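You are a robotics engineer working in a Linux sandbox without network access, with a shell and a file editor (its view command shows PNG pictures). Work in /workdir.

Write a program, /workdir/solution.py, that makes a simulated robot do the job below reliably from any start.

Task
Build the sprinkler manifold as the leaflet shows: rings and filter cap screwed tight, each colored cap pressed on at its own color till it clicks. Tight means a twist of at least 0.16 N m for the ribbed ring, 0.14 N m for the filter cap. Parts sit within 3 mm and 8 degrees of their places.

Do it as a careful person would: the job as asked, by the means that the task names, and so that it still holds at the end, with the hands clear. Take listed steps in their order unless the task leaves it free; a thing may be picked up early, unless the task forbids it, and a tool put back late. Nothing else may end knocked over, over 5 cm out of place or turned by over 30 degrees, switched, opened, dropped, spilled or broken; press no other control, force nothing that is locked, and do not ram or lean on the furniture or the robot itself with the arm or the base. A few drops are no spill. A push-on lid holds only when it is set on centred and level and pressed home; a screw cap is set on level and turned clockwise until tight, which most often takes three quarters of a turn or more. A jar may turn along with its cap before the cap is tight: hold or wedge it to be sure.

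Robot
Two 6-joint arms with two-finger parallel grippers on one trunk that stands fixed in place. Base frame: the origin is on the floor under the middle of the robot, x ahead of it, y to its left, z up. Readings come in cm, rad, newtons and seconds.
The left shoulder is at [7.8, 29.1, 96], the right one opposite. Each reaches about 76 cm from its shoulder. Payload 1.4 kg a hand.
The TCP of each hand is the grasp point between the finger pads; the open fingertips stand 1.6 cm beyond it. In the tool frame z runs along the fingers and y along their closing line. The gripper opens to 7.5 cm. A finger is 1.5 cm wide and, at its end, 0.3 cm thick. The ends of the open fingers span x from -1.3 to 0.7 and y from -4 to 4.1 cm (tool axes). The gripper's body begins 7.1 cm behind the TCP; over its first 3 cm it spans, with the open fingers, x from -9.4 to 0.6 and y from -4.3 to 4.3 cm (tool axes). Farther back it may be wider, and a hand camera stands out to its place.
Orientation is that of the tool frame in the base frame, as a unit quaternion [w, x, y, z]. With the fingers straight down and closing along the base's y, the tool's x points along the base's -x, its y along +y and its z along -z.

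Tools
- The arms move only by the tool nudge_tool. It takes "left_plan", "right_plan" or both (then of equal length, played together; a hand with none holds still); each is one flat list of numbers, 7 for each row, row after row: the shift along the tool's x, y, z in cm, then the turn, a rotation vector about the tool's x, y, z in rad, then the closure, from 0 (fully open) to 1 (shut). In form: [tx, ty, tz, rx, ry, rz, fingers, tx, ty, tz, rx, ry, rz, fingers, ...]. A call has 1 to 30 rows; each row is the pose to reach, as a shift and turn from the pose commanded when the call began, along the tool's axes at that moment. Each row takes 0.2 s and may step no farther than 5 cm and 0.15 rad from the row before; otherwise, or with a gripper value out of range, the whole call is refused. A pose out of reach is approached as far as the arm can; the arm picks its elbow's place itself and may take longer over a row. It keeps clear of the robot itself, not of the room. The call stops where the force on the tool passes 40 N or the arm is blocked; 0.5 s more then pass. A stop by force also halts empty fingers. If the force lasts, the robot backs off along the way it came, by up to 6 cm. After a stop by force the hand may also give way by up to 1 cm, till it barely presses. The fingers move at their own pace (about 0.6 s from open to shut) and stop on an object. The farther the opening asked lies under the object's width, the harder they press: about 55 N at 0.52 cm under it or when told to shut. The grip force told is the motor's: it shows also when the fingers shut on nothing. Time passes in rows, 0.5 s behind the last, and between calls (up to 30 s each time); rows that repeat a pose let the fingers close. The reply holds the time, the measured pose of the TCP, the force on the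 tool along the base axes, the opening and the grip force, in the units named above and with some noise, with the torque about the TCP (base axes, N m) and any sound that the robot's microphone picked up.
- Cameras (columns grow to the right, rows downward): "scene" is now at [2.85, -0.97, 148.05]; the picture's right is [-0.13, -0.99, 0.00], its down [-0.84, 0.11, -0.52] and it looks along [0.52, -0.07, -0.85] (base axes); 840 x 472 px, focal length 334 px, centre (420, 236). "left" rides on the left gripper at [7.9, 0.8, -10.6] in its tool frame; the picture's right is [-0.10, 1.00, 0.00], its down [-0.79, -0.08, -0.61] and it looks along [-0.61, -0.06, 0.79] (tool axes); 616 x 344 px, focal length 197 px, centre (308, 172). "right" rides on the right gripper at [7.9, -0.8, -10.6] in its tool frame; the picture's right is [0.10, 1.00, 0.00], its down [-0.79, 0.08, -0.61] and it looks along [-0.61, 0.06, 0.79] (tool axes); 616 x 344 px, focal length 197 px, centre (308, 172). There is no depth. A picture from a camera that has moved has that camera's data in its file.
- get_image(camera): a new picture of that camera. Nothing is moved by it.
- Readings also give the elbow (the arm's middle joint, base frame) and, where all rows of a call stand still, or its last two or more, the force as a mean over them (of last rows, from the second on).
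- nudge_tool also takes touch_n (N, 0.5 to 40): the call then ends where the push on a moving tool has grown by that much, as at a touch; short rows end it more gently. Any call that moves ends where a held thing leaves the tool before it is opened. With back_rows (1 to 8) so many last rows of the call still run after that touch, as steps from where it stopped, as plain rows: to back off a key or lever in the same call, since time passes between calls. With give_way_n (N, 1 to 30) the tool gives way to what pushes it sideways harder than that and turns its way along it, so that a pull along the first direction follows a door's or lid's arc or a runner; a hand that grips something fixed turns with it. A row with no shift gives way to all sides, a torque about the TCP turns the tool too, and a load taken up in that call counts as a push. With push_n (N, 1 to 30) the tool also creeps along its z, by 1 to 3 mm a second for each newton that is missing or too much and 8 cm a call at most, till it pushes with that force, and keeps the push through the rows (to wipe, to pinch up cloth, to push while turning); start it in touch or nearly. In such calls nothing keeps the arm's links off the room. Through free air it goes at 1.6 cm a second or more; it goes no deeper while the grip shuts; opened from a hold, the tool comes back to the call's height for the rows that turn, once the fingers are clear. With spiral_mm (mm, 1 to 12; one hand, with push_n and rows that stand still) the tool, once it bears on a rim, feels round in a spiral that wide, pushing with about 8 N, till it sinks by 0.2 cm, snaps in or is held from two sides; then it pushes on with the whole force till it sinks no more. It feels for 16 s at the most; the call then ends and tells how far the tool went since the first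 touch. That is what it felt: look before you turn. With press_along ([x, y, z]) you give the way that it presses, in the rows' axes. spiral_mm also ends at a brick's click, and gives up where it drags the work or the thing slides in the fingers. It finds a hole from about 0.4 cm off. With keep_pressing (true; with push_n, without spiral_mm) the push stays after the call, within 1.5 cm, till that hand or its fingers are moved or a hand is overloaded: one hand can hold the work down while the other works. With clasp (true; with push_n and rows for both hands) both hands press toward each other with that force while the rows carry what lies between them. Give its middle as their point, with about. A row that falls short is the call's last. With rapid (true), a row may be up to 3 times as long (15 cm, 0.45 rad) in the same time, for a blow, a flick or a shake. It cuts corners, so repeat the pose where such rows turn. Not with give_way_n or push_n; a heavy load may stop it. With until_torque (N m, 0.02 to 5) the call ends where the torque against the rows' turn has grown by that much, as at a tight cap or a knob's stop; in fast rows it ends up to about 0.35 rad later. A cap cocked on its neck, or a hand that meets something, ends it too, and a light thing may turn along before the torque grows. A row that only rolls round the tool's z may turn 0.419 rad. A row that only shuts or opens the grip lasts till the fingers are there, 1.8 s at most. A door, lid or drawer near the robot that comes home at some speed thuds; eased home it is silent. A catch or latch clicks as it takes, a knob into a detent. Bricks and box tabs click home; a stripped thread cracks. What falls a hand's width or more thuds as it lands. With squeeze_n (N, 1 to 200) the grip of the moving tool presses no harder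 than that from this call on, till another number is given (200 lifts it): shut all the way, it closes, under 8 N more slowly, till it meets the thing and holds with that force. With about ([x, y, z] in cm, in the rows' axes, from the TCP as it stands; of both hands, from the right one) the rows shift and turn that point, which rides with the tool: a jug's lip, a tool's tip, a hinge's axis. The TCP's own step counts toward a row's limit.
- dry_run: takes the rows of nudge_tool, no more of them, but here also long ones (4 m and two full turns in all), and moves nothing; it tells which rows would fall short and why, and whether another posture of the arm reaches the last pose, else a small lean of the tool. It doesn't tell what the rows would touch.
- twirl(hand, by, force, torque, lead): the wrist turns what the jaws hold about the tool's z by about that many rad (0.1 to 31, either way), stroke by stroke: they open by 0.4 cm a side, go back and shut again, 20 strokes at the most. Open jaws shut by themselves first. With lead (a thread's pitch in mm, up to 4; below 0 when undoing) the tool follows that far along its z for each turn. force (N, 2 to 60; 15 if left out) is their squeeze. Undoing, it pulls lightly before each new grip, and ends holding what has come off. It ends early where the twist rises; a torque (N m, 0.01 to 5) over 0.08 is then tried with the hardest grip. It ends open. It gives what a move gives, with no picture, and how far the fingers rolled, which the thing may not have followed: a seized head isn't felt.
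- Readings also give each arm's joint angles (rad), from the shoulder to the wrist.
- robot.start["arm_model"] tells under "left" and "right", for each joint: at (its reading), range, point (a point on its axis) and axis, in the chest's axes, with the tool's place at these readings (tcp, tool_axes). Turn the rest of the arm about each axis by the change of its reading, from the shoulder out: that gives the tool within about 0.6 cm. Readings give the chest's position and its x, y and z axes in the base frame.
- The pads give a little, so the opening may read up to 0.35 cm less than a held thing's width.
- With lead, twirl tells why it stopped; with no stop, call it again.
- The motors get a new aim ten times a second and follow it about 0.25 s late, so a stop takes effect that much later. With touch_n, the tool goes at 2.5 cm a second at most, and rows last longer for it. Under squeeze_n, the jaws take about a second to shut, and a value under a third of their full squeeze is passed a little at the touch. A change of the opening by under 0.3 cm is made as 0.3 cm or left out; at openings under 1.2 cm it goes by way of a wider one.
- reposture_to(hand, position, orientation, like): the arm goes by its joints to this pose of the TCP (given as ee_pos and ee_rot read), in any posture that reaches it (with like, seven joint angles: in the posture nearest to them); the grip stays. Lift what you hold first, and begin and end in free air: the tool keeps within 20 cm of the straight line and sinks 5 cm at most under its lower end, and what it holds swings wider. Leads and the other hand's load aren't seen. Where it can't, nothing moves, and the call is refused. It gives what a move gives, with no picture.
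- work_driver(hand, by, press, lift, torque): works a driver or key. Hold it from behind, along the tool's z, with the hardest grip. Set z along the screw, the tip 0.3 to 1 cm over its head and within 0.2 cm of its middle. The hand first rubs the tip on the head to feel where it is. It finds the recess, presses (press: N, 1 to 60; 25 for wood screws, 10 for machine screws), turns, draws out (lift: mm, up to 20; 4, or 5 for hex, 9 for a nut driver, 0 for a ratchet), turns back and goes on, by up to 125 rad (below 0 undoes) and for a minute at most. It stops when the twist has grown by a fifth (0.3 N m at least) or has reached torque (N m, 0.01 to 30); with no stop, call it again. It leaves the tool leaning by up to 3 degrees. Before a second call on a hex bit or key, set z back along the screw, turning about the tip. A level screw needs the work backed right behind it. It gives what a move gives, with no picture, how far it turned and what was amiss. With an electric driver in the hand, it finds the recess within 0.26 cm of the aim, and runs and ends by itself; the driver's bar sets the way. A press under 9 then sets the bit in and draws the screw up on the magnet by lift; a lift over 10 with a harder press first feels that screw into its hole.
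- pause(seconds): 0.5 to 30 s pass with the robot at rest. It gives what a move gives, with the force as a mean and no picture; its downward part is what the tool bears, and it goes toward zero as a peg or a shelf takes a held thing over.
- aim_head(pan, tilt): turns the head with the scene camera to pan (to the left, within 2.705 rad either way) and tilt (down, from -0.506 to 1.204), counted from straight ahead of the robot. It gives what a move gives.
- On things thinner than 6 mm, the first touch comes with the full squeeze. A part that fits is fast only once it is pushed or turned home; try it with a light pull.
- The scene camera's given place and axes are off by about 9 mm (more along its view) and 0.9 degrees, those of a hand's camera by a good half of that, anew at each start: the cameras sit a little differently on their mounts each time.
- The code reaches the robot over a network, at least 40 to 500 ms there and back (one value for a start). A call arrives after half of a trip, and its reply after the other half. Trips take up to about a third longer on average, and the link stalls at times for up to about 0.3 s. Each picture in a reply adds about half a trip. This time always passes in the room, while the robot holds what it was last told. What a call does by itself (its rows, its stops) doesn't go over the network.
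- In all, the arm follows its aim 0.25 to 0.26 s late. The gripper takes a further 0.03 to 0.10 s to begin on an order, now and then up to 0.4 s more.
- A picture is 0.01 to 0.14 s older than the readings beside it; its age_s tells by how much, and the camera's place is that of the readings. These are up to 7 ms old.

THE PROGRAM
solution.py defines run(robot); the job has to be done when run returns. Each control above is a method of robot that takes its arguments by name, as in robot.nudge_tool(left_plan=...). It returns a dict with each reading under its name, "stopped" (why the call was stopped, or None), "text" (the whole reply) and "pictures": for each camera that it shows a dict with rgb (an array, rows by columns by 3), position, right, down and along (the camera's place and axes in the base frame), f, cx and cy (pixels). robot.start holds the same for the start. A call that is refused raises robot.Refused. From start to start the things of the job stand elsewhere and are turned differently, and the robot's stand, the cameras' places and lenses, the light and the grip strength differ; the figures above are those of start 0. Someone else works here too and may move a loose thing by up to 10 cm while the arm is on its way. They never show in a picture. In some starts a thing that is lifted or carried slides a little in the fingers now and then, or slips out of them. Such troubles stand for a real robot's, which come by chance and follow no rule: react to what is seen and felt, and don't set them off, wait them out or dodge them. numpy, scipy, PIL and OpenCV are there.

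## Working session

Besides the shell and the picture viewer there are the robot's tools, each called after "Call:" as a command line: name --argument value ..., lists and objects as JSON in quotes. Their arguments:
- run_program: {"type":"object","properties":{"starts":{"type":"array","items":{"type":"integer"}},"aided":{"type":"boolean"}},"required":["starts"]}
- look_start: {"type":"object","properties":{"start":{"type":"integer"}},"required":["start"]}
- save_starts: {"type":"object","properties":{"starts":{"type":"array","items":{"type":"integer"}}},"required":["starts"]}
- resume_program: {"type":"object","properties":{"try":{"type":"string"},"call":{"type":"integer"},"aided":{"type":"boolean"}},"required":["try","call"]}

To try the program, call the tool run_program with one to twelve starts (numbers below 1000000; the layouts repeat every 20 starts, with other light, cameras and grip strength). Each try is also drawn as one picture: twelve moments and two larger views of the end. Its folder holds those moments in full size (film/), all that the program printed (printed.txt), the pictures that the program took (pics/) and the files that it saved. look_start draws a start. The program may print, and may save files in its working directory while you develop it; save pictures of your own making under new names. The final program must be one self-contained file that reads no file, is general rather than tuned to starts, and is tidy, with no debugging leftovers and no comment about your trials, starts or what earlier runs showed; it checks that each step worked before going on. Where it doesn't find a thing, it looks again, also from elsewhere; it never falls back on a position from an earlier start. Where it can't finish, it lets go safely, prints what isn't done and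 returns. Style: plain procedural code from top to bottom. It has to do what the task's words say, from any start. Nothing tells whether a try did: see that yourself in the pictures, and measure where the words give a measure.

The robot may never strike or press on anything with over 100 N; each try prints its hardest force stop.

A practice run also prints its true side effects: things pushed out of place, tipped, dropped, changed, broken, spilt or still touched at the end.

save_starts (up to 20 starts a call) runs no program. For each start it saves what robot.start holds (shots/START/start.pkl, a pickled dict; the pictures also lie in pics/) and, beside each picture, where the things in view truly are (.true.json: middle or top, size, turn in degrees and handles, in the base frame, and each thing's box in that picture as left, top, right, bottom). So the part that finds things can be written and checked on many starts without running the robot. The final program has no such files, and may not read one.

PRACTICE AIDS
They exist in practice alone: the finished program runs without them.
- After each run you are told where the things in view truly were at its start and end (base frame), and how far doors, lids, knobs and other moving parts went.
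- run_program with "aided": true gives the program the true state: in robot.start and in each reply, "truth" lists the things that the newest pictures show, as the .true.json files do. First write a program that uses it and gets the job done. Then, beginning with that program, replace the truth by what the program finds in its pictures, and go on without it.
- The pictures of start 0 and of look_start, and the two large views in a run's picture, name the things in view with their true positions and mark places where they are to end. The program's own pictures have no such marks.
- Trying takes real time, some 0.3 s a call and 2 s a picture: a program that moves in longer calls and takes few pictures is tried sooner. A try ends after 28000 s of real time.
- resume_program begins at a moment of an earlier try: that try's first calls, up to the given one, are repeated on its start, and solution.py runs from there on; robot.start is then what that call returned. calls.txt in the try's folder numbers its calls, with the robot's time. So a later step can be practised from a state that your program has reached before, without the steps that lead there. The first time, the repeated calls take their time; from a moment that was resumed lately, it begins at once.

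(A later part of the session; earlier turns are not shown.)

View /tmp/mont1.png

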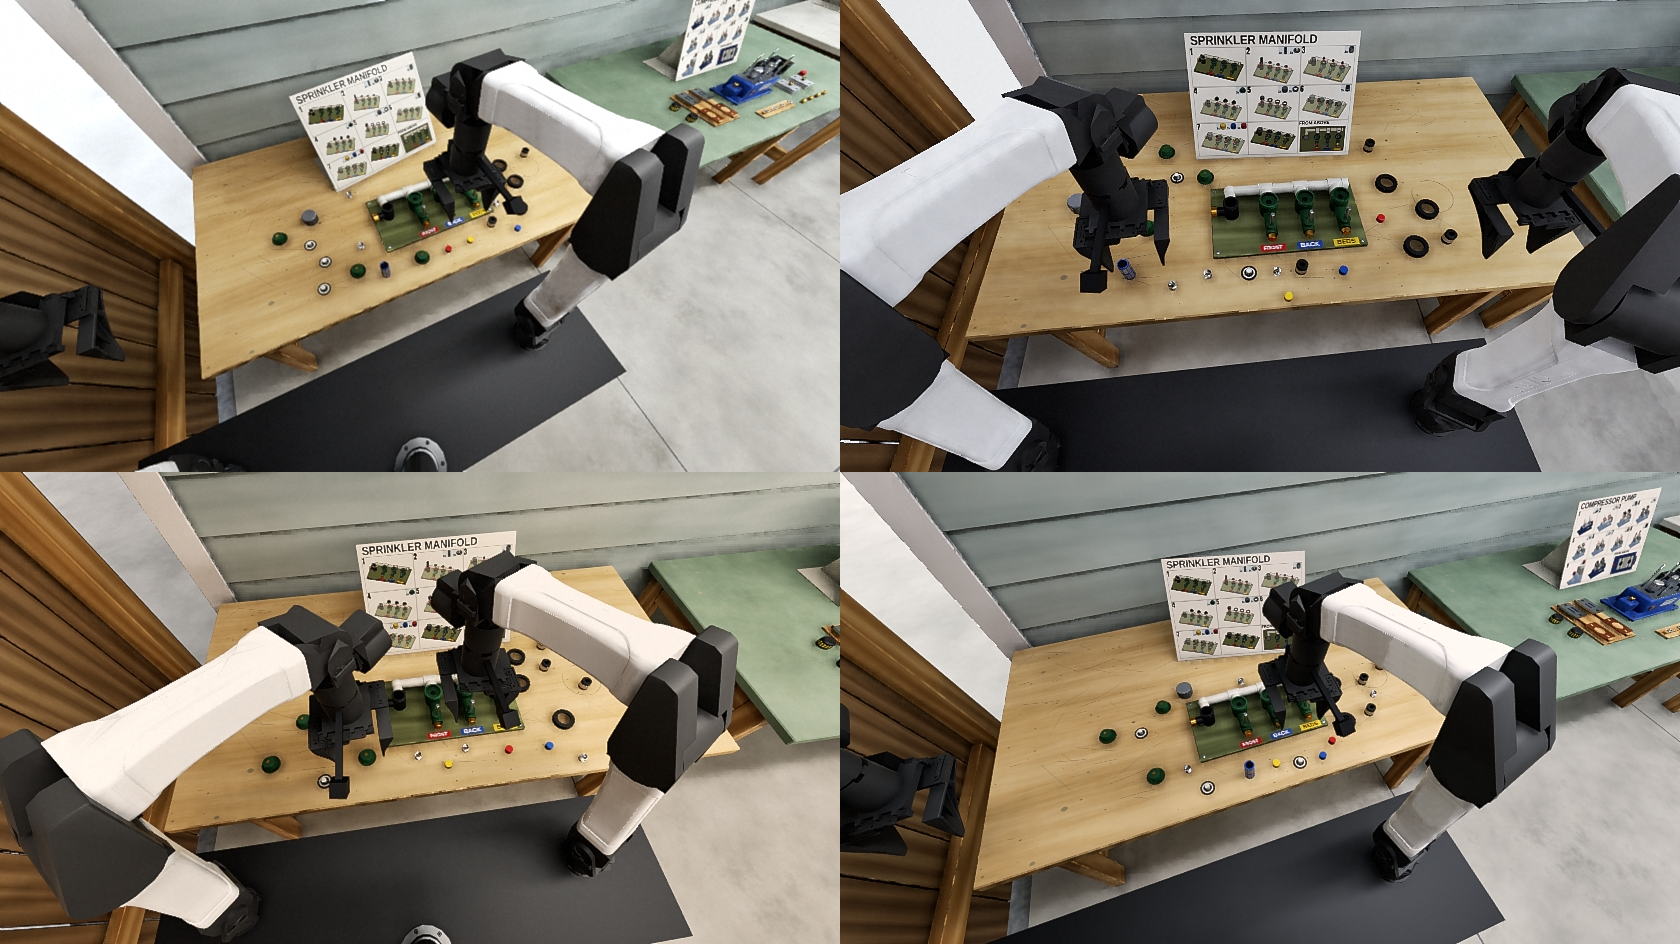

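View /tmp/mont2.png

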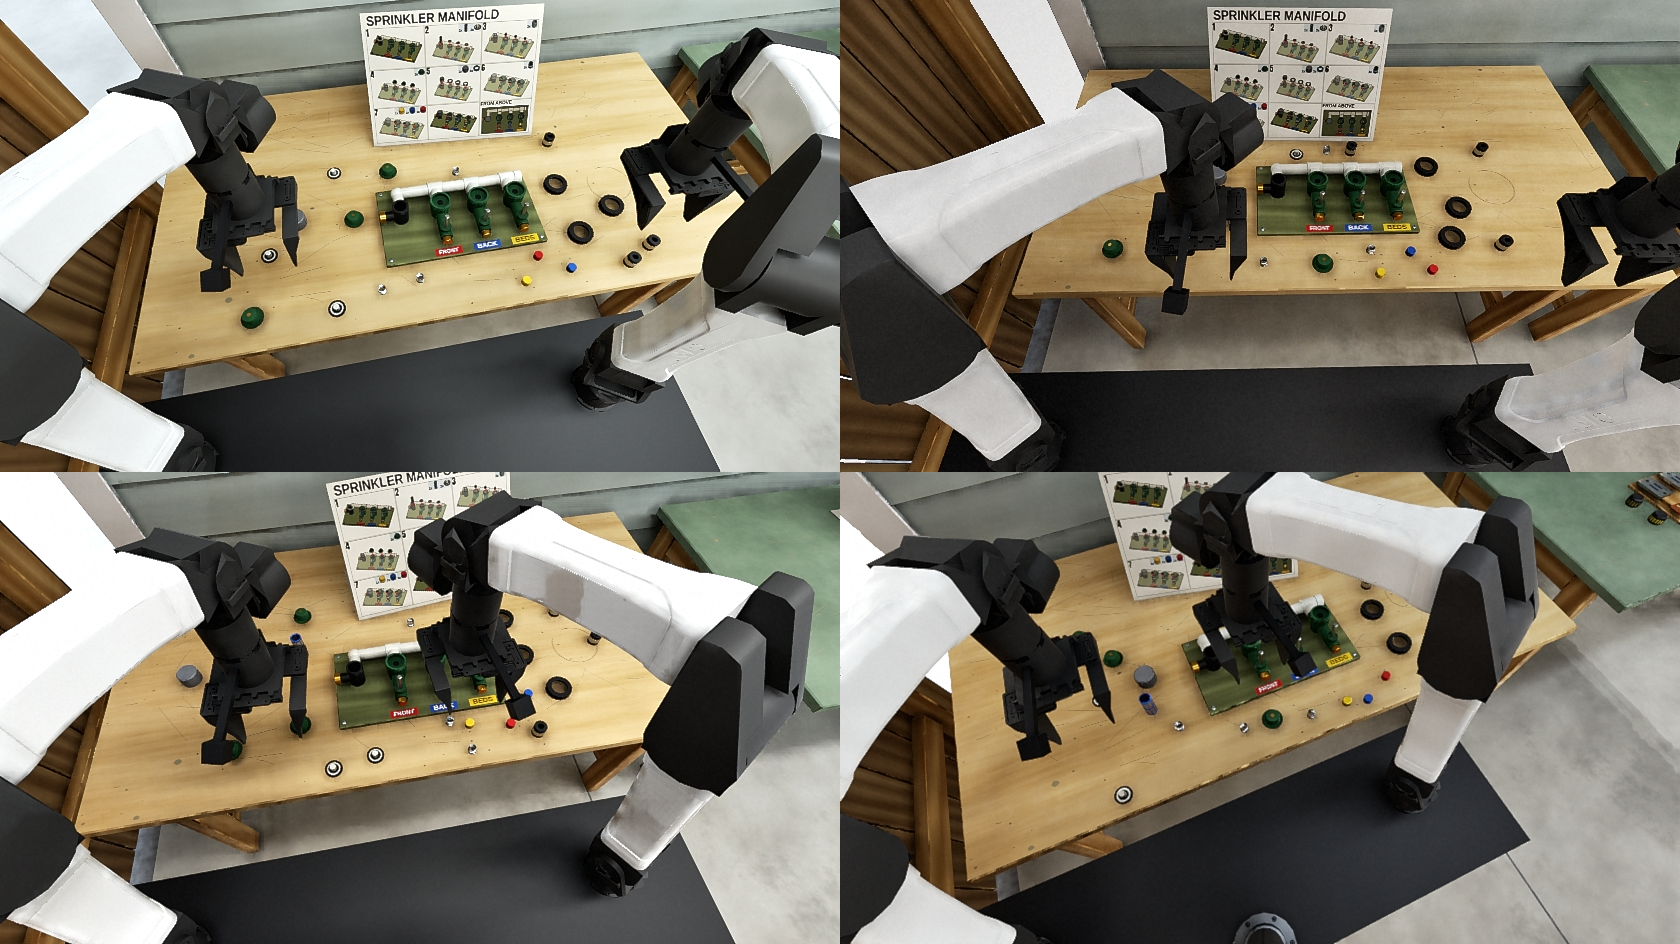

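```bash
cd /workdir; cat > solution.py <<'E'
import numpy as np, pickle, os, sys, time
from scipy.spatial.transform import Rotation as Rot

def quat(q): return Rot.from_quat([q[1],q[2],q[3],q[0]]).as_matrix()
DOWN=np.diag([-1.,1,-1])
def run(robot):
    print(os.getcwd(), os.listdir('.'), sys.version, os.cpu_count())
    print([a for a in dir(robot) if not a.startswith('_')])
    log=[robot.start]
    cmd={h:[np.array(robot.start[h+'_ee_pos']),quat(robot.start[h+'_ee_rot'])] for h in('left','right')}
    def go(h,p,R,g=0.0,hold=2,**k):
        p0,R0=cmd[h]
        d=R0.T@(np.array(p)-p0); r=Rot.from_matrix(R0.T@R).as_rotvec()
        n=int(max(1,np.ceil(np.linalg.norm(d)/3),np.ceil(np.linalg.norm(r)/0.12)))
        rows=[]
        for i in list(range(1,n+1))+[n]*hold: rows+=list(d*i/n)+list(r*i/n)+[g]
        rep=robot.nudge_tool(**{h+'_plan':[float(x) for x in rows]},**k)
        cmd[h]=[np.array(p,float),R]
        log.append(rep)
        print(h,np.round(p,1),'err',np.round(np.array(rep[h+'_ee_pos'])-p,2),np.round(np.degrees(Rot.from_matrix(quat(rep[h+'_ee_rot'])@R.T).as_rotvec()),2),rep['stopped'],list(rep['pictures']),rep['t'],rep[h+'_ft_force'])
        return rep
    rep=go('left',[27,45,100],DOWN)
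    print(rep['text']); print(rep.keys())
    log.append(robot.get_image(camera='scene')); print(log[-1]['text'],log[-1].keys())
    for p in [[45,-25,98],[50,-15,92],[52,-10,88],[52,-20,88],[52,0,88]]:
        go('right',p,DOWN)
        log.append(robot.get_image(camera='right'))
    go('right',[50,-15,98],DOWN)
    Ry=lambda a:Rot.from_euler('y',a,degrees=True).as_matrix()
    go('right',[60,-15,100],Ry(-40)@DOWN)
    log.append(robot.get_image(camera='right'))
    go('right',[66,-15,92],Ry(-40)@DOWN)
    log.append(robot.get_image(camera='right'))
    pickle.dump(log,open('log.pkl','wb'))
E
```

```text
(no output)
```

Call:
run_program --starts '[0]' --aided true

```text
start 0: the program ran to its end; ended at 20 s after 17 calls; force stops 0; side effects: none; picture: runs/002_start0/film.png
truly, at the start (base frame, cm): valve diaphragm middle [48.3, 21.3, 74.8], turned 151.0 degrees; valve spring middle [35.2, 12.6, 74.8], turned 22.0 degrees; valve bonnet middle [35.8, -0.4, 75.3], turned 65.0 degrees; solenoid coil middle [34.4, -10.7, 75.5], turned 156.0 degrees; valve diaphragm middle [49.3, 14.0, 74.8], turned -108.0 degrees; valve spring middle [66.4, -21.6, 74.8], turned 136.0 degrees; valve bonnet middle [77.0, 25.1, 75.3], turned -143.0 degrees; solenoid coil middle [40.4, -51.7, 75.5], turned 127.0 degrees; valve diaphragm middle [58.6, 28.9, 74.8], turned -154.0 degrees; valve spring middle [38.8, -25.1, 74.8], turned -170.0 degrees; valve bonnet middle [77.0, 13.8, 75.3], turned 40.0 degrees; solenoid coil middle [57.9, -39.8, 75.5], turned -153.0 degrees; filter screen middle [64.8, 15.5, 76.8], turned 4.0 degrees; ribbed ring middle [42.7, -42.1, 74.7], turned 164.0 degrees; red zone cap middle [34.3, -25.2, 74.7], turned -141.0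 degrees; ribbed ring middle [57.5, -51.6, 74.7], turned -29.0 degrees
truly, at the end (base frame, cm): valve diaphragm middle [48.3, 21.3, 74.8], turned 151.0 degrees; valve spring middle [35.2, 12.6, 74.8], turned 22.0 degrees; valve bonnet middle [35.8, -0.4, 75.3], turned 65.0 degrees; solenoid coil middle [34.4, -10.7, 75.5], turned 156.0 degrees; valve diaphragm middle [49.3, 14.0, 74.8], turned -108.0 degrees; valve spring middle [66.4, -21.6, 74.8], turned 136.0 degrees; valve bonnet middle [77.0, 25.1, 75.3], turned -143.0 degrees; solenoid coil middle [40.4, -51.7, 75.5], turned 127.0 degrees; valve diaphragm middle [58.6, 28.9, 74.8], turned -154.0 degrees; valve spring middle [38.8, -25.1, 74.8], turned -170.0 degrees; valve bonnet middle [77.0, 13.8, 75.3], turned 40.0 degrees; solenoid coil middle [57.9, -39.8, 75.5], turned -153.0 degrees; filter screen middle [64.8, 15.5, 76.8], turned 4.0 degrees; ribbed ring middle [42.7, -42.1, 74.7], turned 164.0 degrees; red zone cap middle [34.3, -25.2, 74.7], turned -141.0 degrees; ribbed ring middle [57.5, -51.6, 74.7], turned -29.0 degrees
/workdir/runs/002_start0 ['.link', 'solution.py', 'printed.txt', 'pics'] 3.13.15 (main, Aug  5 2026, 12:25:43) [GCC 15.3.0] 2
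['Refused', 'start']
left [ 27  45 100] err [-0.13  0.03  0.2 ] [0.69 0.11 0.34] None [] 3.0 [-2.2, -1.1, -1.2]
t: 3.0
left_ee_pos: [26.87, 45.03, 100.2]
left_ee_rot: [-0.001, -0.003, 1.0, 0.006]
left_ft_force: [-2.2, -1.1, -1.2]
left_mean force: [-2.2, -0.8, -1.3]
left_moment: [0.03, -0.01, 0.04]
left_opening: 7.5
left_finger_force: 0.1
left_joint angles: [-0.531, 0.082, 0.0, 1.653, 1.403, 1.581, -0.527]
left_elbow: [9.58, 32.11, 122.3]
right_ee_pos: [27.35, -44.0, 99.26]
right_ee_rot: [-0.001, 0.001, 1.0, -0.003]
right_ft_force: [0.1, -0.6, 0.0]
right_mean force: [0.03, -0.48, -0.43]
right_moment: [0.02, 0.02, -0.02]
right_opening: 7.5
right_finger_force: 0.1
right_joint angles: [-0.494, 0.079, 0.0, 1.695, 1.367, 1.578, -0.492]
right_elbow: [9.62, -31.91, 122.31]
left joints allow a turn about the tool's z of: [1.571, -2.793]
chest position: [0.01, 0.01, 96.0]
chest axes: [[1.0, 0.0, 0.0], [0.0, 1.0, 0.0], [0.0, 0.0, 1.0]]
head pan, tilt: [-0.129, 1.019]
dict_keys(['stopped', 'text', 't', 'left_ee_pos', 'left_ee_rot', 'left_ft_force', 'left_mean force', 'left_moment', 'left_opening', 'left_finger_force', 'left_joint angles', 'left_elbow', 'right_ee_pos', 'right_ee_rot', 'right_ft_force', 'right_mean force', 'right_moment', 'right_opening', 'right_finger_force', 'right_joint angles', 'right_elbow', "left joints allow a turn about the tool's z of", 'chest position', 'chest axes', 'head pan, tilt', 'truth', 'pictures'])
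taken dict_keys(['stopped', 'text', 'taken', 'truth', 'pictures'])
right [ 45 -25  98] err [-0.01 -0.6   0.03] [ 0.46 -2.06  0.11] None [] 5.8 [-5.4, -0.4, -2.7]
right [ 50 -15  92] err [-0.24 -2.27  0.82] [ 1.38 -4.47  0.23] None [] 7.9 [-9.4, -2.2, -3.6]
right [ 52 -10  88] err [-0.06 -3.74  1.91] [ 2.18 -7.22  0.34] None [] 9.4 [-7.1, -2.6, -2.8]
right [ 52 -20  88] err [-2.99 -4.72  2.02] [-0.23 -0.92  0.  ] None [] 11.6 [4.9, 0.8, 1.6]
right [52  0 88] err [ -0.07 -12.38   1.74] [ 2.64 -7.69  0.11] None [] 13.6 [-6.1, -1.6, -3.9]
right [ 50 -15  98] err [-0.91 -6.23 -3.14] [ 0.69 -4.47 -0.34] None [] 15.4 [6.8, 1.1, -0.2]
right [ 60 -15 100] err [-2.3  -6.54 -3.14] [ 0.55 -1.22 -0.17] None [] 17.7 [3.0, 1.4, -0.1]
right [ 66 -15  92] err [-1.95 -6.56 -2.53] [ 0.26 -1.58 -0.39] None [] 19.9 [-3.7, 0.5, -0.8]
```

```bash
cd /workdir; ls -la runs/002_start0 runs/002_start0/*/; cat runs/002_start0/calls.txt | cut -c1-300; python3 -c "
import pickle
L=pickle.load(open('runs/002_start0/log.pkl','rb'))
for r in L[3:]:
    print([l for l in r['text'].split('\n') if not l.startswith(('left','chest','head'))])
print(L[3]['truth'])
"
```

```text
runs/002_start0:
total 9208
drwxr-xr-x 4 agent agent    4096 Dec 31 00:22 .
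drwxr-xr-x 3 agent agent    4096 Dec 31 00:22 ..
-rw-r--r-- 1 agent agent     332 Jan  1  1970 calls.txt
drwxr-xr-x 2 agent agent    4096 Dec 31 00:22 film
-rw-r--r-- 1 agent agent 1228185 Jan  1  1970 film.png
-rw-r--r-- 1 agent agent 8169277 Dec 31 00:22 log.pkl
drwxr-xr-x 2 agent agent    4096 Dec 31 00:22 pics
-rw-r--r-- 1 agent agent    2393 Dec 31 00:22 printed.txt
-rw-r--r-- 1 agent agent    1779 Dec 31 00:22 solution.py

runs/002_start0/film/:
total 3376
drwxr-xr-x 2 agent agent   4096 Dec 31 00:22 .
drwxr-xr-x 4 agent agent   4096 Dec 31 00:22 ..
-rw-r--r-- 1 agent agent 292831 Jan  1  1970 00_0s.png
-rw-r--r-- 1 agent agent 292831 Jan  1  1970 01_0s.png
-rw-r--r-- 1 agent agent 296950 Jan  1  1970 02_3s.png
-rw-r--r-- 1 agent agent 296950 Jan  1  1970 03_3s.png
-rw-r--r-- 1 agent agent 296950 Jan  1  1970 04_3s.png
-rw-r--r-- 1 agent agent 271221 Jan  1  1970 05_9s.png
-rw-r--r-- 1 agent agent 271221 Jan  1  1970 06_9s.png
-rw-r--r-- 1 agent agent 272804 Jan  1  1970 07_15s.png
-rw-r--r-- 1 agent agent 272804 Jan  1  1970 08_15s.png
-rw-r--r-- 1 agent agent 272804 Jan  1  1970 09_15s.png
-rw-r--r-- 1 agent agent 294443 Jan  1  1970 10_20s.png
-rw-r--r-- 1 agent agent 294443 Jan  1  1970 11_20s.png

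runs/002_start0/pics/:
total 4348
drwxr-xr-x 2 agent agent   4096 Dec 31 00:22 .
drwxr-xr-x 4 agent agent   4096 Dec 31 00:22 ..
-rw-r--r-- 1 agent agent    193 Jan  1  1970 000_left.json
-rw-r--r-- 1 agent agent 323651 Jan  1  1970 000_left.png
-rw-r--r-- 1 agent agent    196 Jan  1  1970 000_right.json
-rw-r--r-- 1 agent agent 344392 Jan  1  1970 000_right.png
-rw-r--r-- 1 agent agent    193 Jan  1  1970 000_scene.json
-rw-r--r-- 1 agent agent 621124 Jan  1  1970 000_scene.png
-rw-r--r-- 1 agent agent    193 Jan  1  1970 002_scene.json
-rw-r--r-- 1 agent agent 624943 Jan  1  1970 002_scene.png
-rw-r--r-- 1 agent agent    196 Jan  1  1970 004_right.json
-rw-r--r-- 1 agent agent 351521 Jan  1  1970 004_right.png
-rw-r--r-- 1 agent agent    195 Jan  1  1970 006_right.json
-rw-r--r-- 1 agent agent 356443 Jan  1  1970 006_right.png
-rw-r--r-- 1 agent agent    195 Jan  1  1970 009_right.json
-rw-r--r-- 1 agent agent 352925 Jan  1  1970 009_right.png
-rw-r--r-- 1 agent agent    198 Jan  1  1970 011_right.json
-rw-r--r-- 1 agent agent 350518 Jan  1  1970 011_right.png
-rw-r--r-- 1 agent agent    194 Jan  1  1970 013_right.json
-rw-r--r-- 1 agent agent 355112 Jan  1  1970 013_right.png
-rw-r--r-- 1 agent agent    195 Jan  1  1970 017_right.json
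-rw-r--r-- 1 agent agent 344968 Jan  1  1970 017_right.png
-rw-r--r-- 1 agent agent    196 Jan  1  1970 019_right.json
-rw-r--r-- 1 agent agent 346582 Jan  1  1970 019_right.png
1 3.0 s nudge_tool
2 3.2 s get_image
3 5.8 s nudge_tool
4 6.0 s get_image
5 7.9 s nudge_tool
6 8.1 s get_image
7 9.4 s nudge_tool
8 9.6 s get_image
9 11.6 s nudge_tool
10 11.8 s get_image
11 13.6 s nudge_tool
12 13.8 s get_image
13 15.4 s nudge_tool
14 17.7 s nudge_tool
15 17.9 s get_image
16 19.9 s nudge_tool
17 20.1 s get_image
['t: 5.8', 'right_ee_pos: [44.99, -25.6, 98.03]', 'right_ee_rot: [0.018, -0.001, 1.0, 0.004]', 'right_ft_force: [-5.4, -0.4, -2.7]', 'right_moment: [0.01, -0.2, -0.01]', 'right_opening: 7.5', 'right_finger_force: 0.1', 'right_joint angles: [0.099, 0.654, 0.0, 0.946, 1.504, 1.569, 0.099]', 'right_elbow: [23.99, -28.19, 116.91]', 'right hand out of reach, approached as far as the arm can: row 9 (row 9: joint 4 at its end (1 is at the shoulder); short by 1.1 cm and 0.0 rad)', "right joints allow a turn about the tool's z of: [1.92, -2.269]"]
['taken']
['t: 7.9', 'right_ee_pos: [49.76, -17.27, 92.82]', 'right_ee_rot: [0.039, -0.002, 0.999, 0.012]', 'right_ft_force: [-9.4, -2.2, -3.6]', 'right_moment: [0.11, -0.46, 0.04]', 'right_opening: 7.5', 'right_finger_force: 0.0', 'right_joint angles: [0.257, 0.934, 0.0, 0.663, 1.464, 1.567, 0.253]', 'right_elbow: [28.4, -24.12, 111.69]', 'right hand out of reach, approached as far as the arm can: row 5 (row 5: joint 4 at its end (1 is at the shoulder); short by 2.8 cm and 0.0 rad)', "right joints allow a turn about the tool's z of: [1.745, -2.269]"]
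['taken']
['t: 9.4', 'right_ee_pos: [51.94, -13.74, 89.91]', 'right_ee_rot: [0.063, -0.003, 0.998, 0.019]', 'right_ft_force: [-7.1, -2.6, -2.8]', 'right_moment: [0.24, -0.68, 0.02]', 'right_opening: 7.5', 'right_finger_force: 0.1', 'right_joint angles: [0.312, 1.068, 0.0, 0.518, 1.422, 1.573, 0.307]', 'right_elbow: [29.91, -22.2, 108.69]', 'right hand out of reach, approached as far as the arm can: row 3 (row 3: joint 4 at its end (1 is at the shoulder); short by 2.2 cm and 0.0 rad)', "right joints allow a turn about the tool's z of: [1.745, -2.443]"]
['taken']
['t: 11.6', 'right_ee_pos: [49.01, -24.72, 90.02]', 'right_ee_rot: [0.008, 0.0, 1.0, -0.002]', 'right_ft_force: [4.9, 0.8, 1.6]', 'right_mean force: [5.0, 0.46, 0.69]', 'right_moment: [-0.04, 0.0, 0.0]', 'right_opening: 7.5', 'right_finger_force: 0.0', 'right_joint angles: [0.112, 0.869, 0.0, 0.899, 1.358, 1.576, 0.113]', 'right_elbow: [27.99, -27.5, 113.01]', "right joints allow a turn about the tool's z of: [1.92, -2.269]"]
['taken']
['t: 13.6', 'right_ee_pos: [51.93, -12.38, 89.74]', 'right_ee_rot: [0.067, -0.001, 0.997, 0.023]', 'right_ft_force: [-6.1, -1.6, -3.9]', 'right_moment: [0.25, -0.72, 0.06]', 'right_opening: 7.5', 'right_finger_force: 0.1', 'right_joint angles: [0.337, 1.082, 0.0, 0.503, 1.415, 1.571, 0.337]', 'right_elbow: [29.9, -21.61, 108.42]', 'right hand out of reach, approached as far as the arm can: row 5 (row 5: joint 4 at its end (1 is at the shoulder); short by 3.0 cm and 0.0 rad)', "right joints allow a turn about the tool's z of: [1.745, -2.443]"]
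['taken']
['t: 15.4', 'right_ee_pos: [49.09, -21.23, 94.86]', 'right_ee_rot: [0.039, 0.003, 0.999, 0.006]', 'right_ft_force: [6.8, 1.1, -0.2]', 'right_moment: [0.03, -0.24, -0.02]', 'right_opening: 7.5', 'right_finger_force: 0.0', 'right_joint angles: [0.183, 0.848, 0.0, 0.737, 1.478, 1.574, 0.19]', 'right_elbow: [27.4, -26.0, 113.5]', 'right hand out of reach, approached as far as the arm can: row 4 (row 4: joint 4 at its end (1 is at the shoulder); short by 0.9 cm and 0.0 rad)', "right joints allow a turn about the tool's z of: [1.92, -2.269]"]
['t: 17.7', 'right_ee_pos: [57.7, -21.54, 96.86]', 'right_ee_rot: [0.352, 0.003, 0.936, 0.004]', 'right_ft_force: [3.0, 1.4, -0.1]', 'right_mean force: [4.14, 0.89, 0.73]', 'right_moment: [0.02, 0.01, 0.0]', 'right_opening: 7.5', 'right_finger_force: 0.1', 'right_joint angles: [0.187, 0.506, 0.0, 1.353, 0.572, 1.689, 0.15]', 'right_elbow: [20.59, -27.2, 119.09]', "right joints allow a turn about the tool's z of: [1.92, -2.269]"]
['taken']
['t: 19.9', 'right_ee_pos: [64.05, -21.56, 89.47]', 'right_ee_rot: [0.355, 0.004, 0.935, 0.001]', 'right_ft_force: [-3.7, 0.5, -0.8]', 'right_mean force: [-4.78, -0.61, -0.56]', 'right_moment: [0.02, -0.02, -0.06]', 'right_opening: 7.5', 'right_finger_force: 0.0', 'right_joint angles: [0.166, 0.813, 0.0, 1.148, 0.461, 1.681, 0.133]', 'right_elbow: [26.9, -26.5, 114.11]', "right joints allow a turn about the tool's z of: [1.92, -2.094]"]
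['taken']
[{'name': 'valve diaphragm', 'centre': [48.3, 21.3, 74.8], 'size': [3.6, 3.6, 1.6], 'yaw': 151.0, 'tilt': 0, 'foot_top_z': [74.0, 75.6]}, {'name': 'valve spring', 'centre': [35.2, 12.6, 74.8], 'size': [1.7, 1.7, 1.6], 'yaw': 22.0, 'tilt': 0, 'foot_top_z': [74.0, 75.6]}, {'name': 'valve bonnet', 'centre': [35.8, -0.4, 75.3], 'size': [4.5, 4.5, 2.6], 'yaw': 65.0, 'tilt': 0, 'foot_top_z': [74.0, 76.5]}, {'name': 'solenoid coil', 'centre': [34.4, -10.7, 75.5], 'size': [2.7, 2.7, 3.0], 'yaw': 156.0, 'tilt': 0, 'foot_top_z': [74.0, 77.0]}, {'name': 'valve diaphragm', 'centre': [49.3, 14.0, 74.8], 'size': [3.6, 3.6, 1.6], 'yaw': -108.0, 'tilt': 0, 'foot_top_z': [74.0, 75.6]}, {'name': 'valve spring', 'centre': [66.4, -21.6, 74.8], 'size': [1.7, 1.7, 1.6], 'yaw': 136.0, 'tilt': 0, 'foot_top_z': [74.0, 75.6]}, {'name': 'valve bonnet', 'centre': [77.0, 25.1, 75.3], 'size': [4.5, 4.5, 2.6], 'yaw': -143.0, 'tilt': 0, 'foot_top_z': [74.0, 76.5]}, {'name': 'solenoid coil', 'centre': [40.4, -51.7, 75.5], 'size': [2.7, 2.7, 3.0], 'yaw': 127.0, 'tilt': 0, 'foot_top_z': [74.0, 77.0]}, {'name': 'valve diaphragm', 'centre': [58.6, 28.9, 74.8], 'size': [3.6, 3.6, 1.6], 'yaw': -154.0, 'tilt': 0, 'foot_top_z': [74.0, 75.6]}, {'name': 'valve spring', 'centre': [38.8, -25.1, 74.8], 'size': [1.7, 1.7, 1.6], 'yaw': -170.0, 'tilt': 0, 'foot_top_z': [74.0, 75.6]}, {'name': 'valve bonnet', 'centre': [77.0, 13.8, 75.3], 'size': [4.5, 4.5, 2.6], 'yaw': 40.0, 'tilt': 0, 'foot_top_z': [74.0, 76.5]}, {'name': 'solenoid coil', 'centre': [57.9, -39.8, 75.5], 'size': [2.7, 2.7, 3.0], 'yaw': -153.0, 'tilt': 0, 'foot_top_z': [74.0, 77.0]}, {'name': 'filter screen', 'centre': [64.8, 15.5, 76.8], 'size': [2.5, 2.5, 5.6], 'yaw': 4.0, 'tilt': 0, 'foot_top_z': [74.0, 79.6]}, {'name': 'ribbed ring', 'centre':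 [42.7, -42.1, 74.7], 'size': [5.6, 5.6, 1.5], 'yaw': 164.0, 'tilt': 0, 'foot_top_z': [74.0, 75.5]}, {'name': 'red zone cap', 'centre': [34.3, -25.2, 74.7], 'size': [1.9, 1.9, 1.4], 'yaw': -141.0, 'tilt': 0, 'foot_top_z': [74.0, 75.4]}, {'name': 'ribbed ring', 'centre': [57.5, -51.6, 74.7], 'size': [5.6, 5.6, 1.5], 'yaw': -29.0, 'tilt': 0, 'foot_top_z': [74.0, 75.5]}]
```

```bash
cd /workdir; cat > /tmp/mm.py <<'E'
import sys, cv2, numpy as np
def mont(files, out, cols=2, sc=1.0):
    ims=[cv2.imread(f) for f in files]
    ims=[cv2.resize(i,None,fx=sc,fy=sc,interpolation=cv2.INTER_CUBIC) for i in ims]
    h=max(i.shape[0] for i in ims); w=max(i.shape[1] for i in ims)
    rows=(len(ims)+cols-1)//cols
    M=np.zeros((rows*h,cols*w,3),np.uint8)
    for k,i in enumerate(ims):
        cv2.putText(i,files[k].split('/')[-1],(3,14),0,0.5,(0,255,255),1)
        M[k//cols*h:k//cols*h+i.shape[0],k%cols*w:k%cols*w+i.shape[1]]=i
    cv2.imwrite(out,M)
if __name__=='__main__':
    mont(sys.argv[4:],sys.argv[1],int(sys.argv[2]),float(sys.argv[3]))
E
cp /tmp/mm.py /workdir/mm.py; cd runs/002_start0/pics; python3 /tmp/mm.py /tmp/a.png 2 1.5 004_right.png 009_right.png 011_right.png 019_right.png
```

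```text
(no output)
```

View /tmp/a.png

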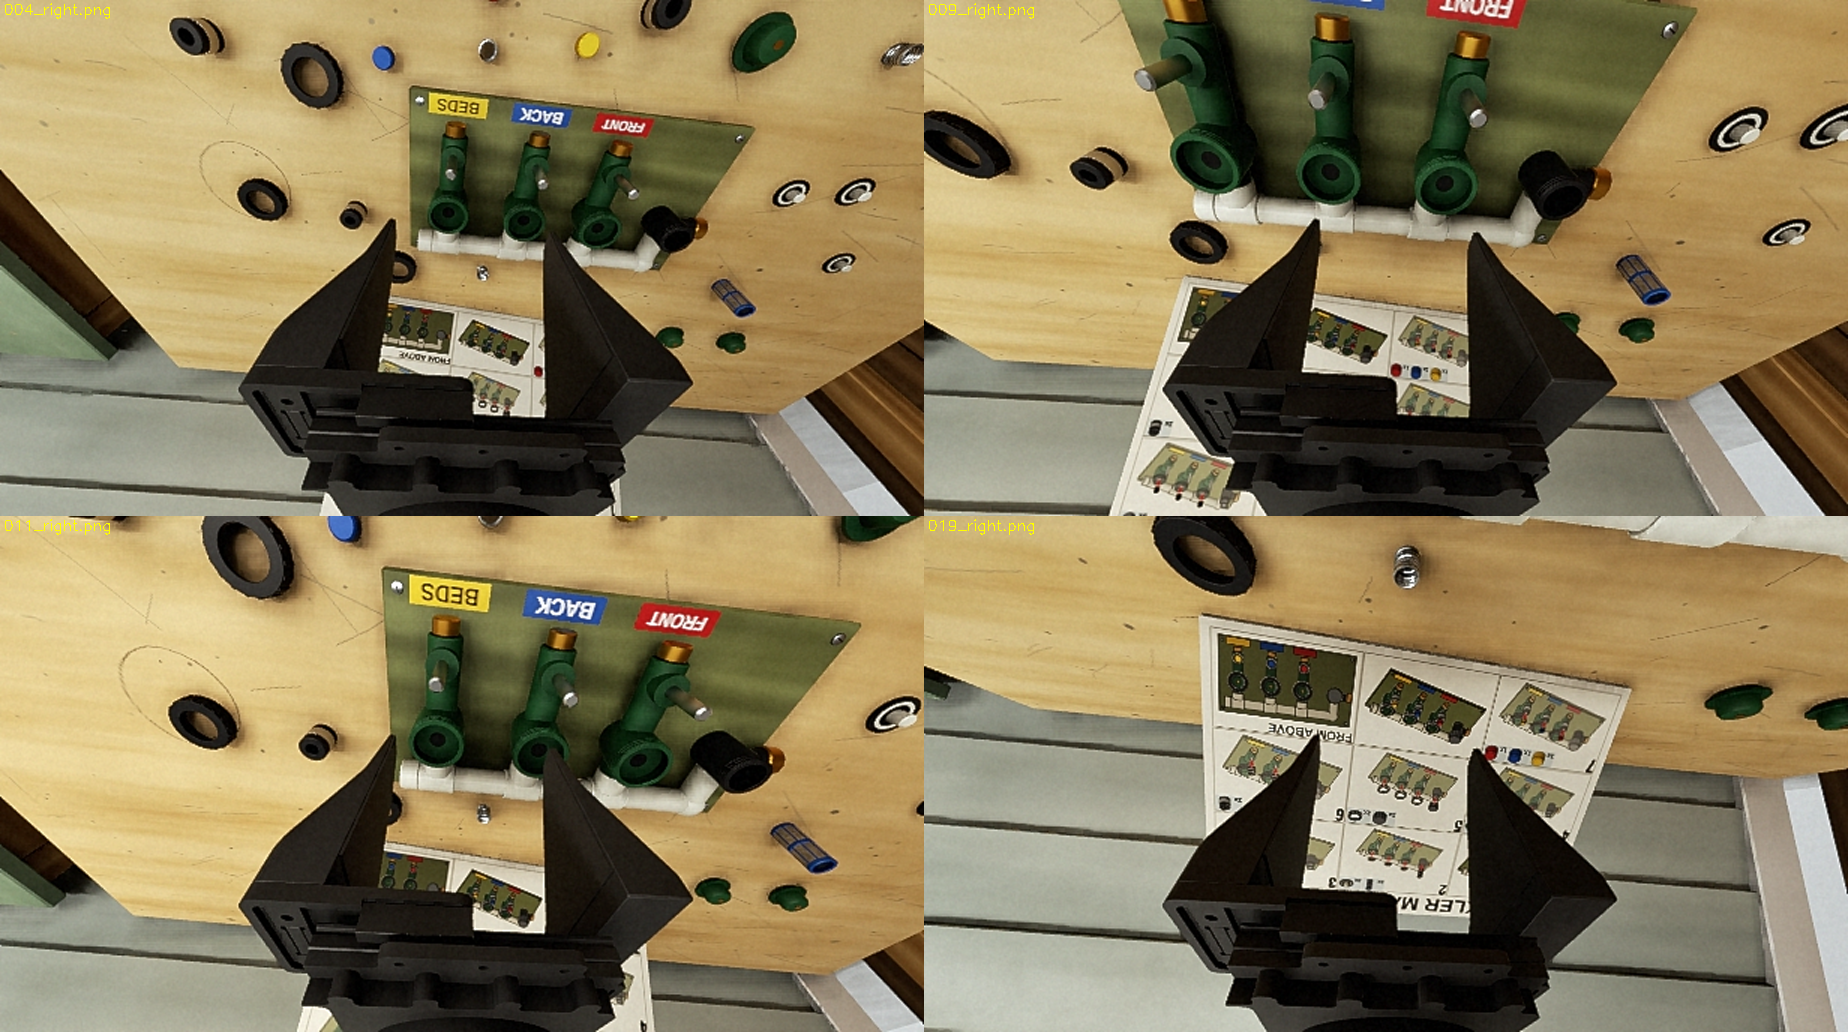

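```bash
cd /workdir; cat > /tmp/t.py <<'E'
import json, collections, numpy as np
allp=[]
for i in range(20):
    T={}
    for c in ['scene','left','right']:
        for t in json.load(open(f'shots/{i}/pics/000_{c}.true.json'))['things']:
            T[(t['name'],tuple(t['centre']))]=t
    o=[]
    for (n,c),t in T.items():
        dl=np.hypot(c[0]-6,c[1]-30); dr=np.hypot(c[0]-6,c[1]+30)
        o.append((round(min(dl,dr),1),n.split()[-1],'L' if dl<dr else 'R',c[:2]))
        allp.append((i,n,c,min(dl,dr),t['tilt'],t['foot_top_z'][0]))
    o.sort(reverse=True)
    print(i,[(float(a),b,c,d) for a,b,c,d in o if a>60], 'min',o[-1][0])
d=np.array([a[3] for a in allp]); print(np.histogram(d,bins=np.arange(25,80,5)))
print(set((a[4],a[5]) for a in allp))
for n in sorted(set(a[1] for a in allp)):
    P=np.array([a[2] for a in allp if a[1]==n]); print(n,P.min(0),P.max(0), max(a[3] for a in allp if a[1]==n))
E
python3 /tmp/t.py
```

```text
0 [(72.8, 'bonnet', 'L', (77.0, 13.8)), (71.2, 'bonnet', 'L', (77.0, 25.1)), (61.0, 'spring', 'R', (66.4, -21.6)), (60.6, 'screen', 'L', (64.8, 15.5))] min 28.7
1 [(63.9, 'spring', 'R', (66.5, -9.4)), (62.1, 'coil', 'R', (61.1, -58.7)), (60.8, 'diaphragm', 'L', (63.1, 9.0))] min 31.9
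2 [(71.3, 'coil', 'R', (75.2, -47.1)), (67.5, 'spring', 'R', (73.3, -24.6)), (64.7, 'screen', 'L', (69.0, 15.1)), (63.6, 'diaphragm', 'L', (69.1, 22.4))] min 37.9
3 [(71.6, 'diaphragm', 'L', (74.4, 8.9)), (60.1, 'screen', 'R', (60.7, -5.1))] min 21.7
4 [(68.2, 'coil', 'R', (60.2, -71.4)), (65.8, 'spring', 'R', (67.8, -7.3)), (64.4, 'coil', 'R', (67.1, -50.3))] min 30.3
5 [(72.1, 'bonnet', 'L', (76.6, 15.4)), (68.5, 'coil', 'R', (73.6, -40.9)), (65.6, 'bonnet', 'L', (66.7, 5.0)), (64.1, 'diaphragm', 'L', (67.7, 12.5))] min 35.0
6 [(60.3, 'coil', 'R', (64.1, -46.0))] min 25.9
7 [(62.2, 'bonnet', 'L', (63.2, 5.5)), (61.2, 'coil', 'R', (57.6, -63.0)), (60.7, 'spring', 'R', (65.6, -18.7))] min 29.0
8 [(63.6, 'diaphragm', 'L', (65.8, 8.4)), (62.8, 'bonnet', 'R', (63.6, -4.9)), (62.6, 'coil', 'R', (66.0, -47.8))] min 25.5
9 [(71.7, 'coil', 'R', (71.7, -58.6)), (68.5, 'diaphragm', 'R', (72.0, -11.5)), (67.8, 'spring', 'R', (72.9, -19.3)), (66.8, 'coil', 'R', (72.6, -25.4))] min 33.3
10 [(71.5, 'bonnet', 'L', (76.1, 16.0)), (66.0, 'spring', 'R', (69.1, -10.6)), (62.6, 'coil', 'R', (66.2, -47.0)), (60.7, 'screen', 'L', (65.2, 16.5))] min 28.8
11 [(67.2, 'coil', 'R', (63.1, -65.5)), (64.3, 'bonnet', 'L', (68.5, 15.1))] min 23.2
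12 [(72.5, 'bonnet', 'L', (72.5, 1.2)), (66.2, 'coil', 'R', (57.4, -71.7)), (64.5, 'bonnet', 'R', (63.8, -1.4)), (60.6, 'ring', 'R', (59.3, -58.8))] min 28.6
13 [(66.1, 'diaphragm', 'L', (67.2, 4.9)), (60.5, 'coil', 'R', (62.8, -50.9)), (60.2, 'coil', 'R', (64.6, -16.4)), (60.1, 'bonnet', 'L', (66.0, 33.9))] min 29.3
14 [] min 21.0
15 [] min 21.8
16 [(70.9, 'diaphragm', 'R', (70.4, -0.3)), (68.5, 'diaphragm', 'L', (70.5, 6.8)), (66.7, 'bonnet', 'L', (71.8, 19.1)), (66.1, 'spring', 'R', (71.9, -24.9))] min 26.7
17 [(73.3, 'bonnet', 'L', (77.3, 13.0)), (71.3, 'coil', 'R', (76.0, -43.3)), (67.6, 'spring', 'L', (68.9, 5.3)), (62.1, 'coil', 'R', (67.9, -34.8)), (61.9, 'coil', 'R', (66.9, -40.8))] min 31.5
18 [(63.0, 'coil', 'R', (68.6, -37.4)), (61.3, 'spring', 'L', (59.6, 0.2))] min 31.9
19 [(69.0, 'screen', 'L', (71.6, 8.5)), (61.8, 'spring', 'R', (65.6, -13.7))] min 27.7
(array([23, 42, 53, 45, 35, 40, 16, 30, 17, 11]), array([25, 30, 35, 40, 45, 50, 55, 60, 65, 70, 75]))
{(0, 74.0)}
blue zone cap [ 27.6 -50.2  74.7] [ 38.1 -38.5  74.7] 37.92690338005464
filter screen [ 34.7 -12.2  76.8] [71.6 31.4 76.8] 69.03339771443963
red zone cap [ 23.2 -52.5  74.7] [ 49.7 -12.7  74.7] 44.35594661372926
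ribbed ring [ 26.4 -60.8  74.7] [ 59.3 -34.6  74.7] 60.58324850979848
solenoid coil [ 26.1 -73.3  75.5] [ 76.  -10.7  75.5] 71.6550765821934
valve bonnet [ 26.1 -19.6  75.3] [77.3 41.6 75.3] 73.2986357308238
valve diaphragm [ 26.9 -25.5  74.8] [74.4 31.6 74.8] 71.58051410824038
valve spring [ 21.  -55.   74.8] [73.3 20.7 74.8] 67.75027675220228
```

View /workdir/runs/002_start0/film.png

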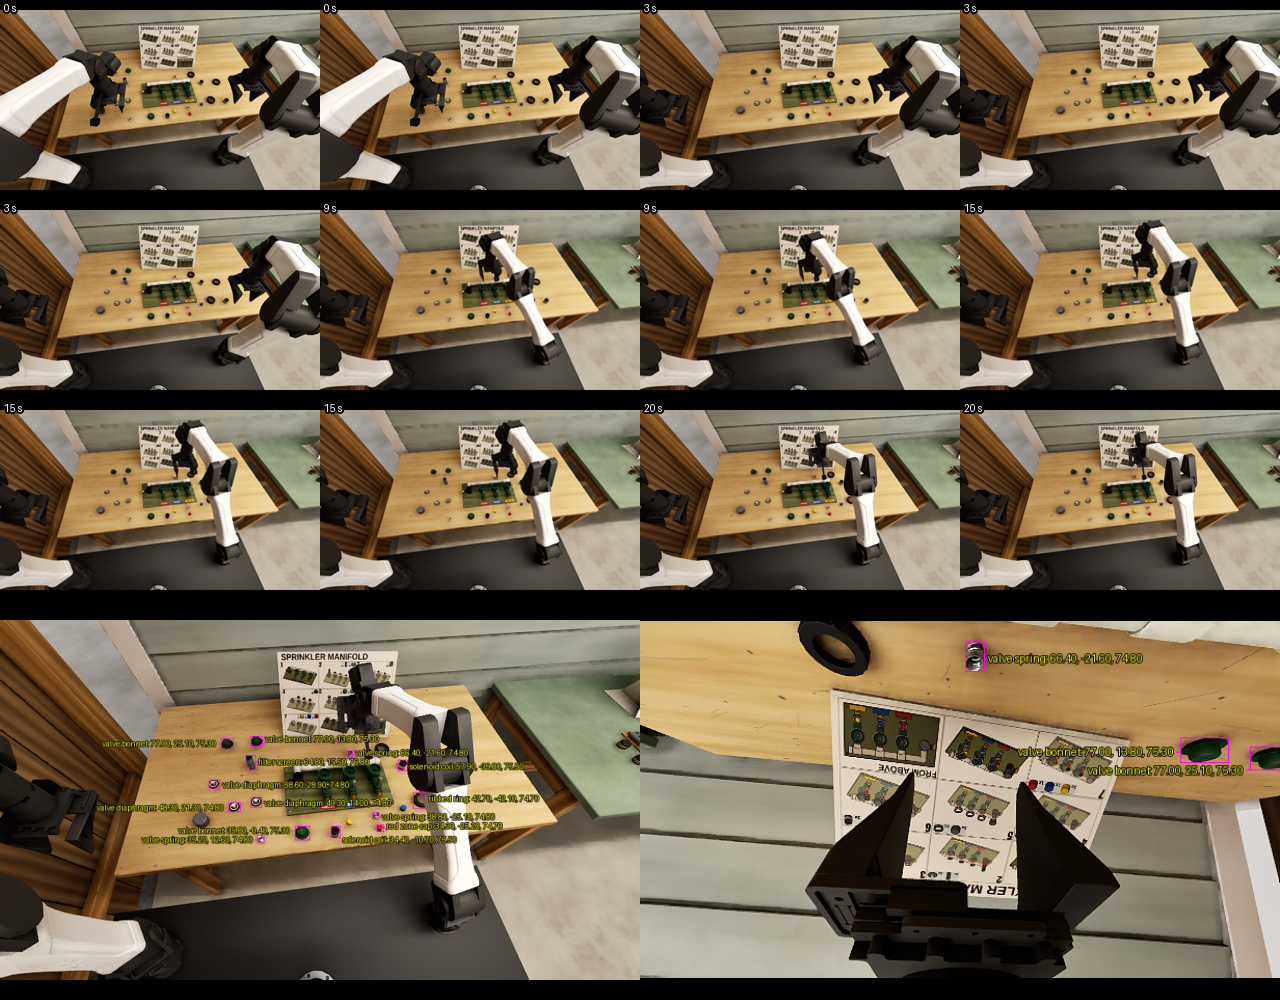

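```bash
mkdir -p /workdir/dev; cd /workdir; cat > dev/kin.py <<'E'
import numpy as np, pickle, time
from scipy.spatial.transform import Rotation as Rot
def quat(q): return Rot.from_quat([q[1],q[2],q[3],q[0]]).as_matrix()
def rx(a): c,s=np.cos(a),np.sin(a); return np.array([[1,0,0],[0,c,-s],[0,s,c]])
def ry(a): c,s=np.cos(a),np.sin(a); return np.array([[c,0,s],[0,1,0],[-s,0,c]])
def rz(a): c,s=np.cos(a),np.sin(a); return np.array([[c,-s,0],[s,c,0],[0,0,1]])
def rv(R): return Rot.from_matrix(R).as_rotvec()
def vr(v): return Rot.from_rotvec(v).as_matrix()
DOWN=np.diag([-1.,1,-1])
SG={'left':-1,'right':1}
BASE={'left':np.array([6.,30,96]),'right':np.array([6.,-30,96])}
# q: yaw (ccw), shoulder, elbow, wrist pitch, wrist yaw (0 straight), roll (ccw about tool z)
def canon(h,j):
    s=SG[h]
    return np.array([s*j[0],j[1],j[3],j[4],s*(j[5]-np.pi/2),s*j[6]])
def fk(h,q,frames=False):
    R=rz(q[0]); p=BASE[h].copy(); ax=[np.array([0,0,1.])]; pt=[p.copy()]
    p=p+R@[2,0,0]; ax.append(R[:,1]); pt.append(p)
    R=R@ry(q[1]); p=p+R@[0,0,26.4]; ax.append(R[:,1]); pt.append(p)
    R=R@ry(q[2]); p=p+R@[-6,0,24.5]; ax.append(R[:,1]); pt.append(p)
    R=R@ry(q[3]); p=p+R@[0,0,7.4]; ax.append(R[:,0]); pt.append(p)
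    R=R@rx(q[4]); ax.append(R[:,2]); pt.append(p)
    R=R@rz(q[5]); p=p+R@[4.4,0,16.62]
    if frames: return p,R,np.array(ax),np.array(pt)
    return p,R
def jac(h,q):
    p,R,ax,pt=fk(h,q,True)
    return np.vstack([np.cross(ax,p-pt).T,ax.T])
def ik(h,p,R):
    w=np.array(p)-R@[4.4,0,16.62]-BASE[h]
    q1=np.arctan2(w[1],w[0])
    M=rz(-q1)@R
    q5=-np.arcsin(np.clip(M[1,2],-1,1)); pit=np.arctan2(M[0,2],M[2,2])%(2*np.pi); q6=np.arctan2(M[1,0],M[1,1])
    u=np.hypot(w[0],w[1])-2-7.4*np.sin(pit); z=w[2]-7.4*np.cos(pit)
    L2=np.hypot(6,24.5); off=np.arctan2(6,24.5)
    c=(u*u+z*z-26.4**2-L2**2)/(2*26.4*L2)
    if abs(c)>1: return None
    e=np.arccos(c)
    q2=np.arctan2(u,z)-np.arctan2(L2*np.sin(e),26.4+L2*np.cos(e)); q3=e+off
    return np.array([q1,q2,q3,pit-q2-q3,q5,q6])
def pose(r,h): return np.array(r[h+'_ee_pos']),quat(r[h+'_ee_rot'])
def tool(az,tilt,roll=0): return rz(az)@ry(-tilt)@DOWN@rz(roll)
E
cat > /tmp/t.py <<'E'
import sys; sys.path.insert(0,'/workdir/dev')
from kin import *
np.set_printoptions(precision=3,suppress=True,linewidth=200)
L=pickle.load(open('/workdir/runs/002_start0/log.pkl','rb'))
for r in L:
    if 't' not in r: continue
    for h in ('left','right'):
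        q=canon(h,r[h+'_joint angles']); p,R=fk(h,q); p0,R0=pose(r,h)
        print(h,p-p0,rv(R@R0.T), ik(h,p0,R0)-q)
E
python3 /tmp/t.py
```

```text
left [0.003 0.02  0.011] [ 0.002 -0.     0.001] [ 0.    -0.     0.001 -0.001  0.002  0.001]
right [-0.006 -0.001 -0.017] [-0.001  0.001 -0.   ] [-0.    -0.    -0.001  0.    -0.001 -0.   ]
left [-0.004 -0.014  0.016] [-0.001  0.    -0.002] [-0.    -0.     0.001 -0.001 -0.001 -0.002]
right [-0.006  0.009 -0.017] [-0.001  0.001 -0.   ] [-0.001 -0.    -0.001  0.    -0.001 -0.001]
left [-0.014 -0.014  0.016] [-0.001  0.    -0.002] [-0.     0.     0.    -0.001 -0.001 -0.002]
right [ 0.025 -0.058  0.038] [-0.002 -0.001 -0.002] [ 0.001 -0.     0.002 -0.001 -0.003 -0.001]
left [-0.024 -0.014  0.006] [ 0.001  0.002 -0.002] [ 0.001 -0.    -0.    -0.001  0.002 -0.001]
right [ 0.009 -0.023 -0.047] [-0.     0.001  0.   ] [ 0.001 -0.001  0.001 -0.     0.     0.001]
left [-0.024 -0.014  0.006] [ 0.001  0.002 -0.002] [ 0.001 -0.    -0.    -0.001  0.002 -0.001]
right [ 0.073 -0.061  0.071] [ 0.001 -0.002 -0.001] [ 0.002 -0.002  0.008 -0.003  0.     0.   ]
left [0.004 0.009 0.049] [ 0.002  0.    -0.002] [ 0.001  0.     0.002 -0.001  0.002 -0.001]
right [ 0.038 -0.026  0.019] [ 0.001 -0.    -0.001] [ 0.001 -0.002  0.004 -0.002  0.001 -0.   ]
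left [0.004 0.009 0.049] [ 0.002  0.    -0.002] [ 0.001  0.     0.002 -0.001  0.002 -0.001]
right [-0.006  0.008 -0.058] [ 0.001  0.001 -0.002] [ 0.     0.002 -0.006  0.004  0.001 -0.002]
left [0.004 0.009 0.049] [ 0.002  0.    -0.002] [ 0.001  0.     0.002 -0.001  0.002 -0.001]
right [-0.005 -0.005 -0.033] [-0.001  0.    -0.001] [-0.     0.001 -0.002  0.001 -0.001 -0.001]
left [0.004 0.009 0.049] [ 0.002  0.    -0.002] [ 0.001  0.     0.002 -0.001  0.002 -0.001]
right [-0.034 -0.014  0.005] [-0.001  0.001 -0.001] [-0.     0.001 -0.    -0.001 -0.001 -0.   ]
left [0.004 0.009 0.049] [ 0.002  0.    -0.002] [ 0.001  0.     0.002 -0.001  0.002 -0.001]
right [-0.007  0.019 -0.007] [ 0.001 -0.001  0.   ] [-0.     0.001 -0.002  0.002  0.001 -0.   ]
```

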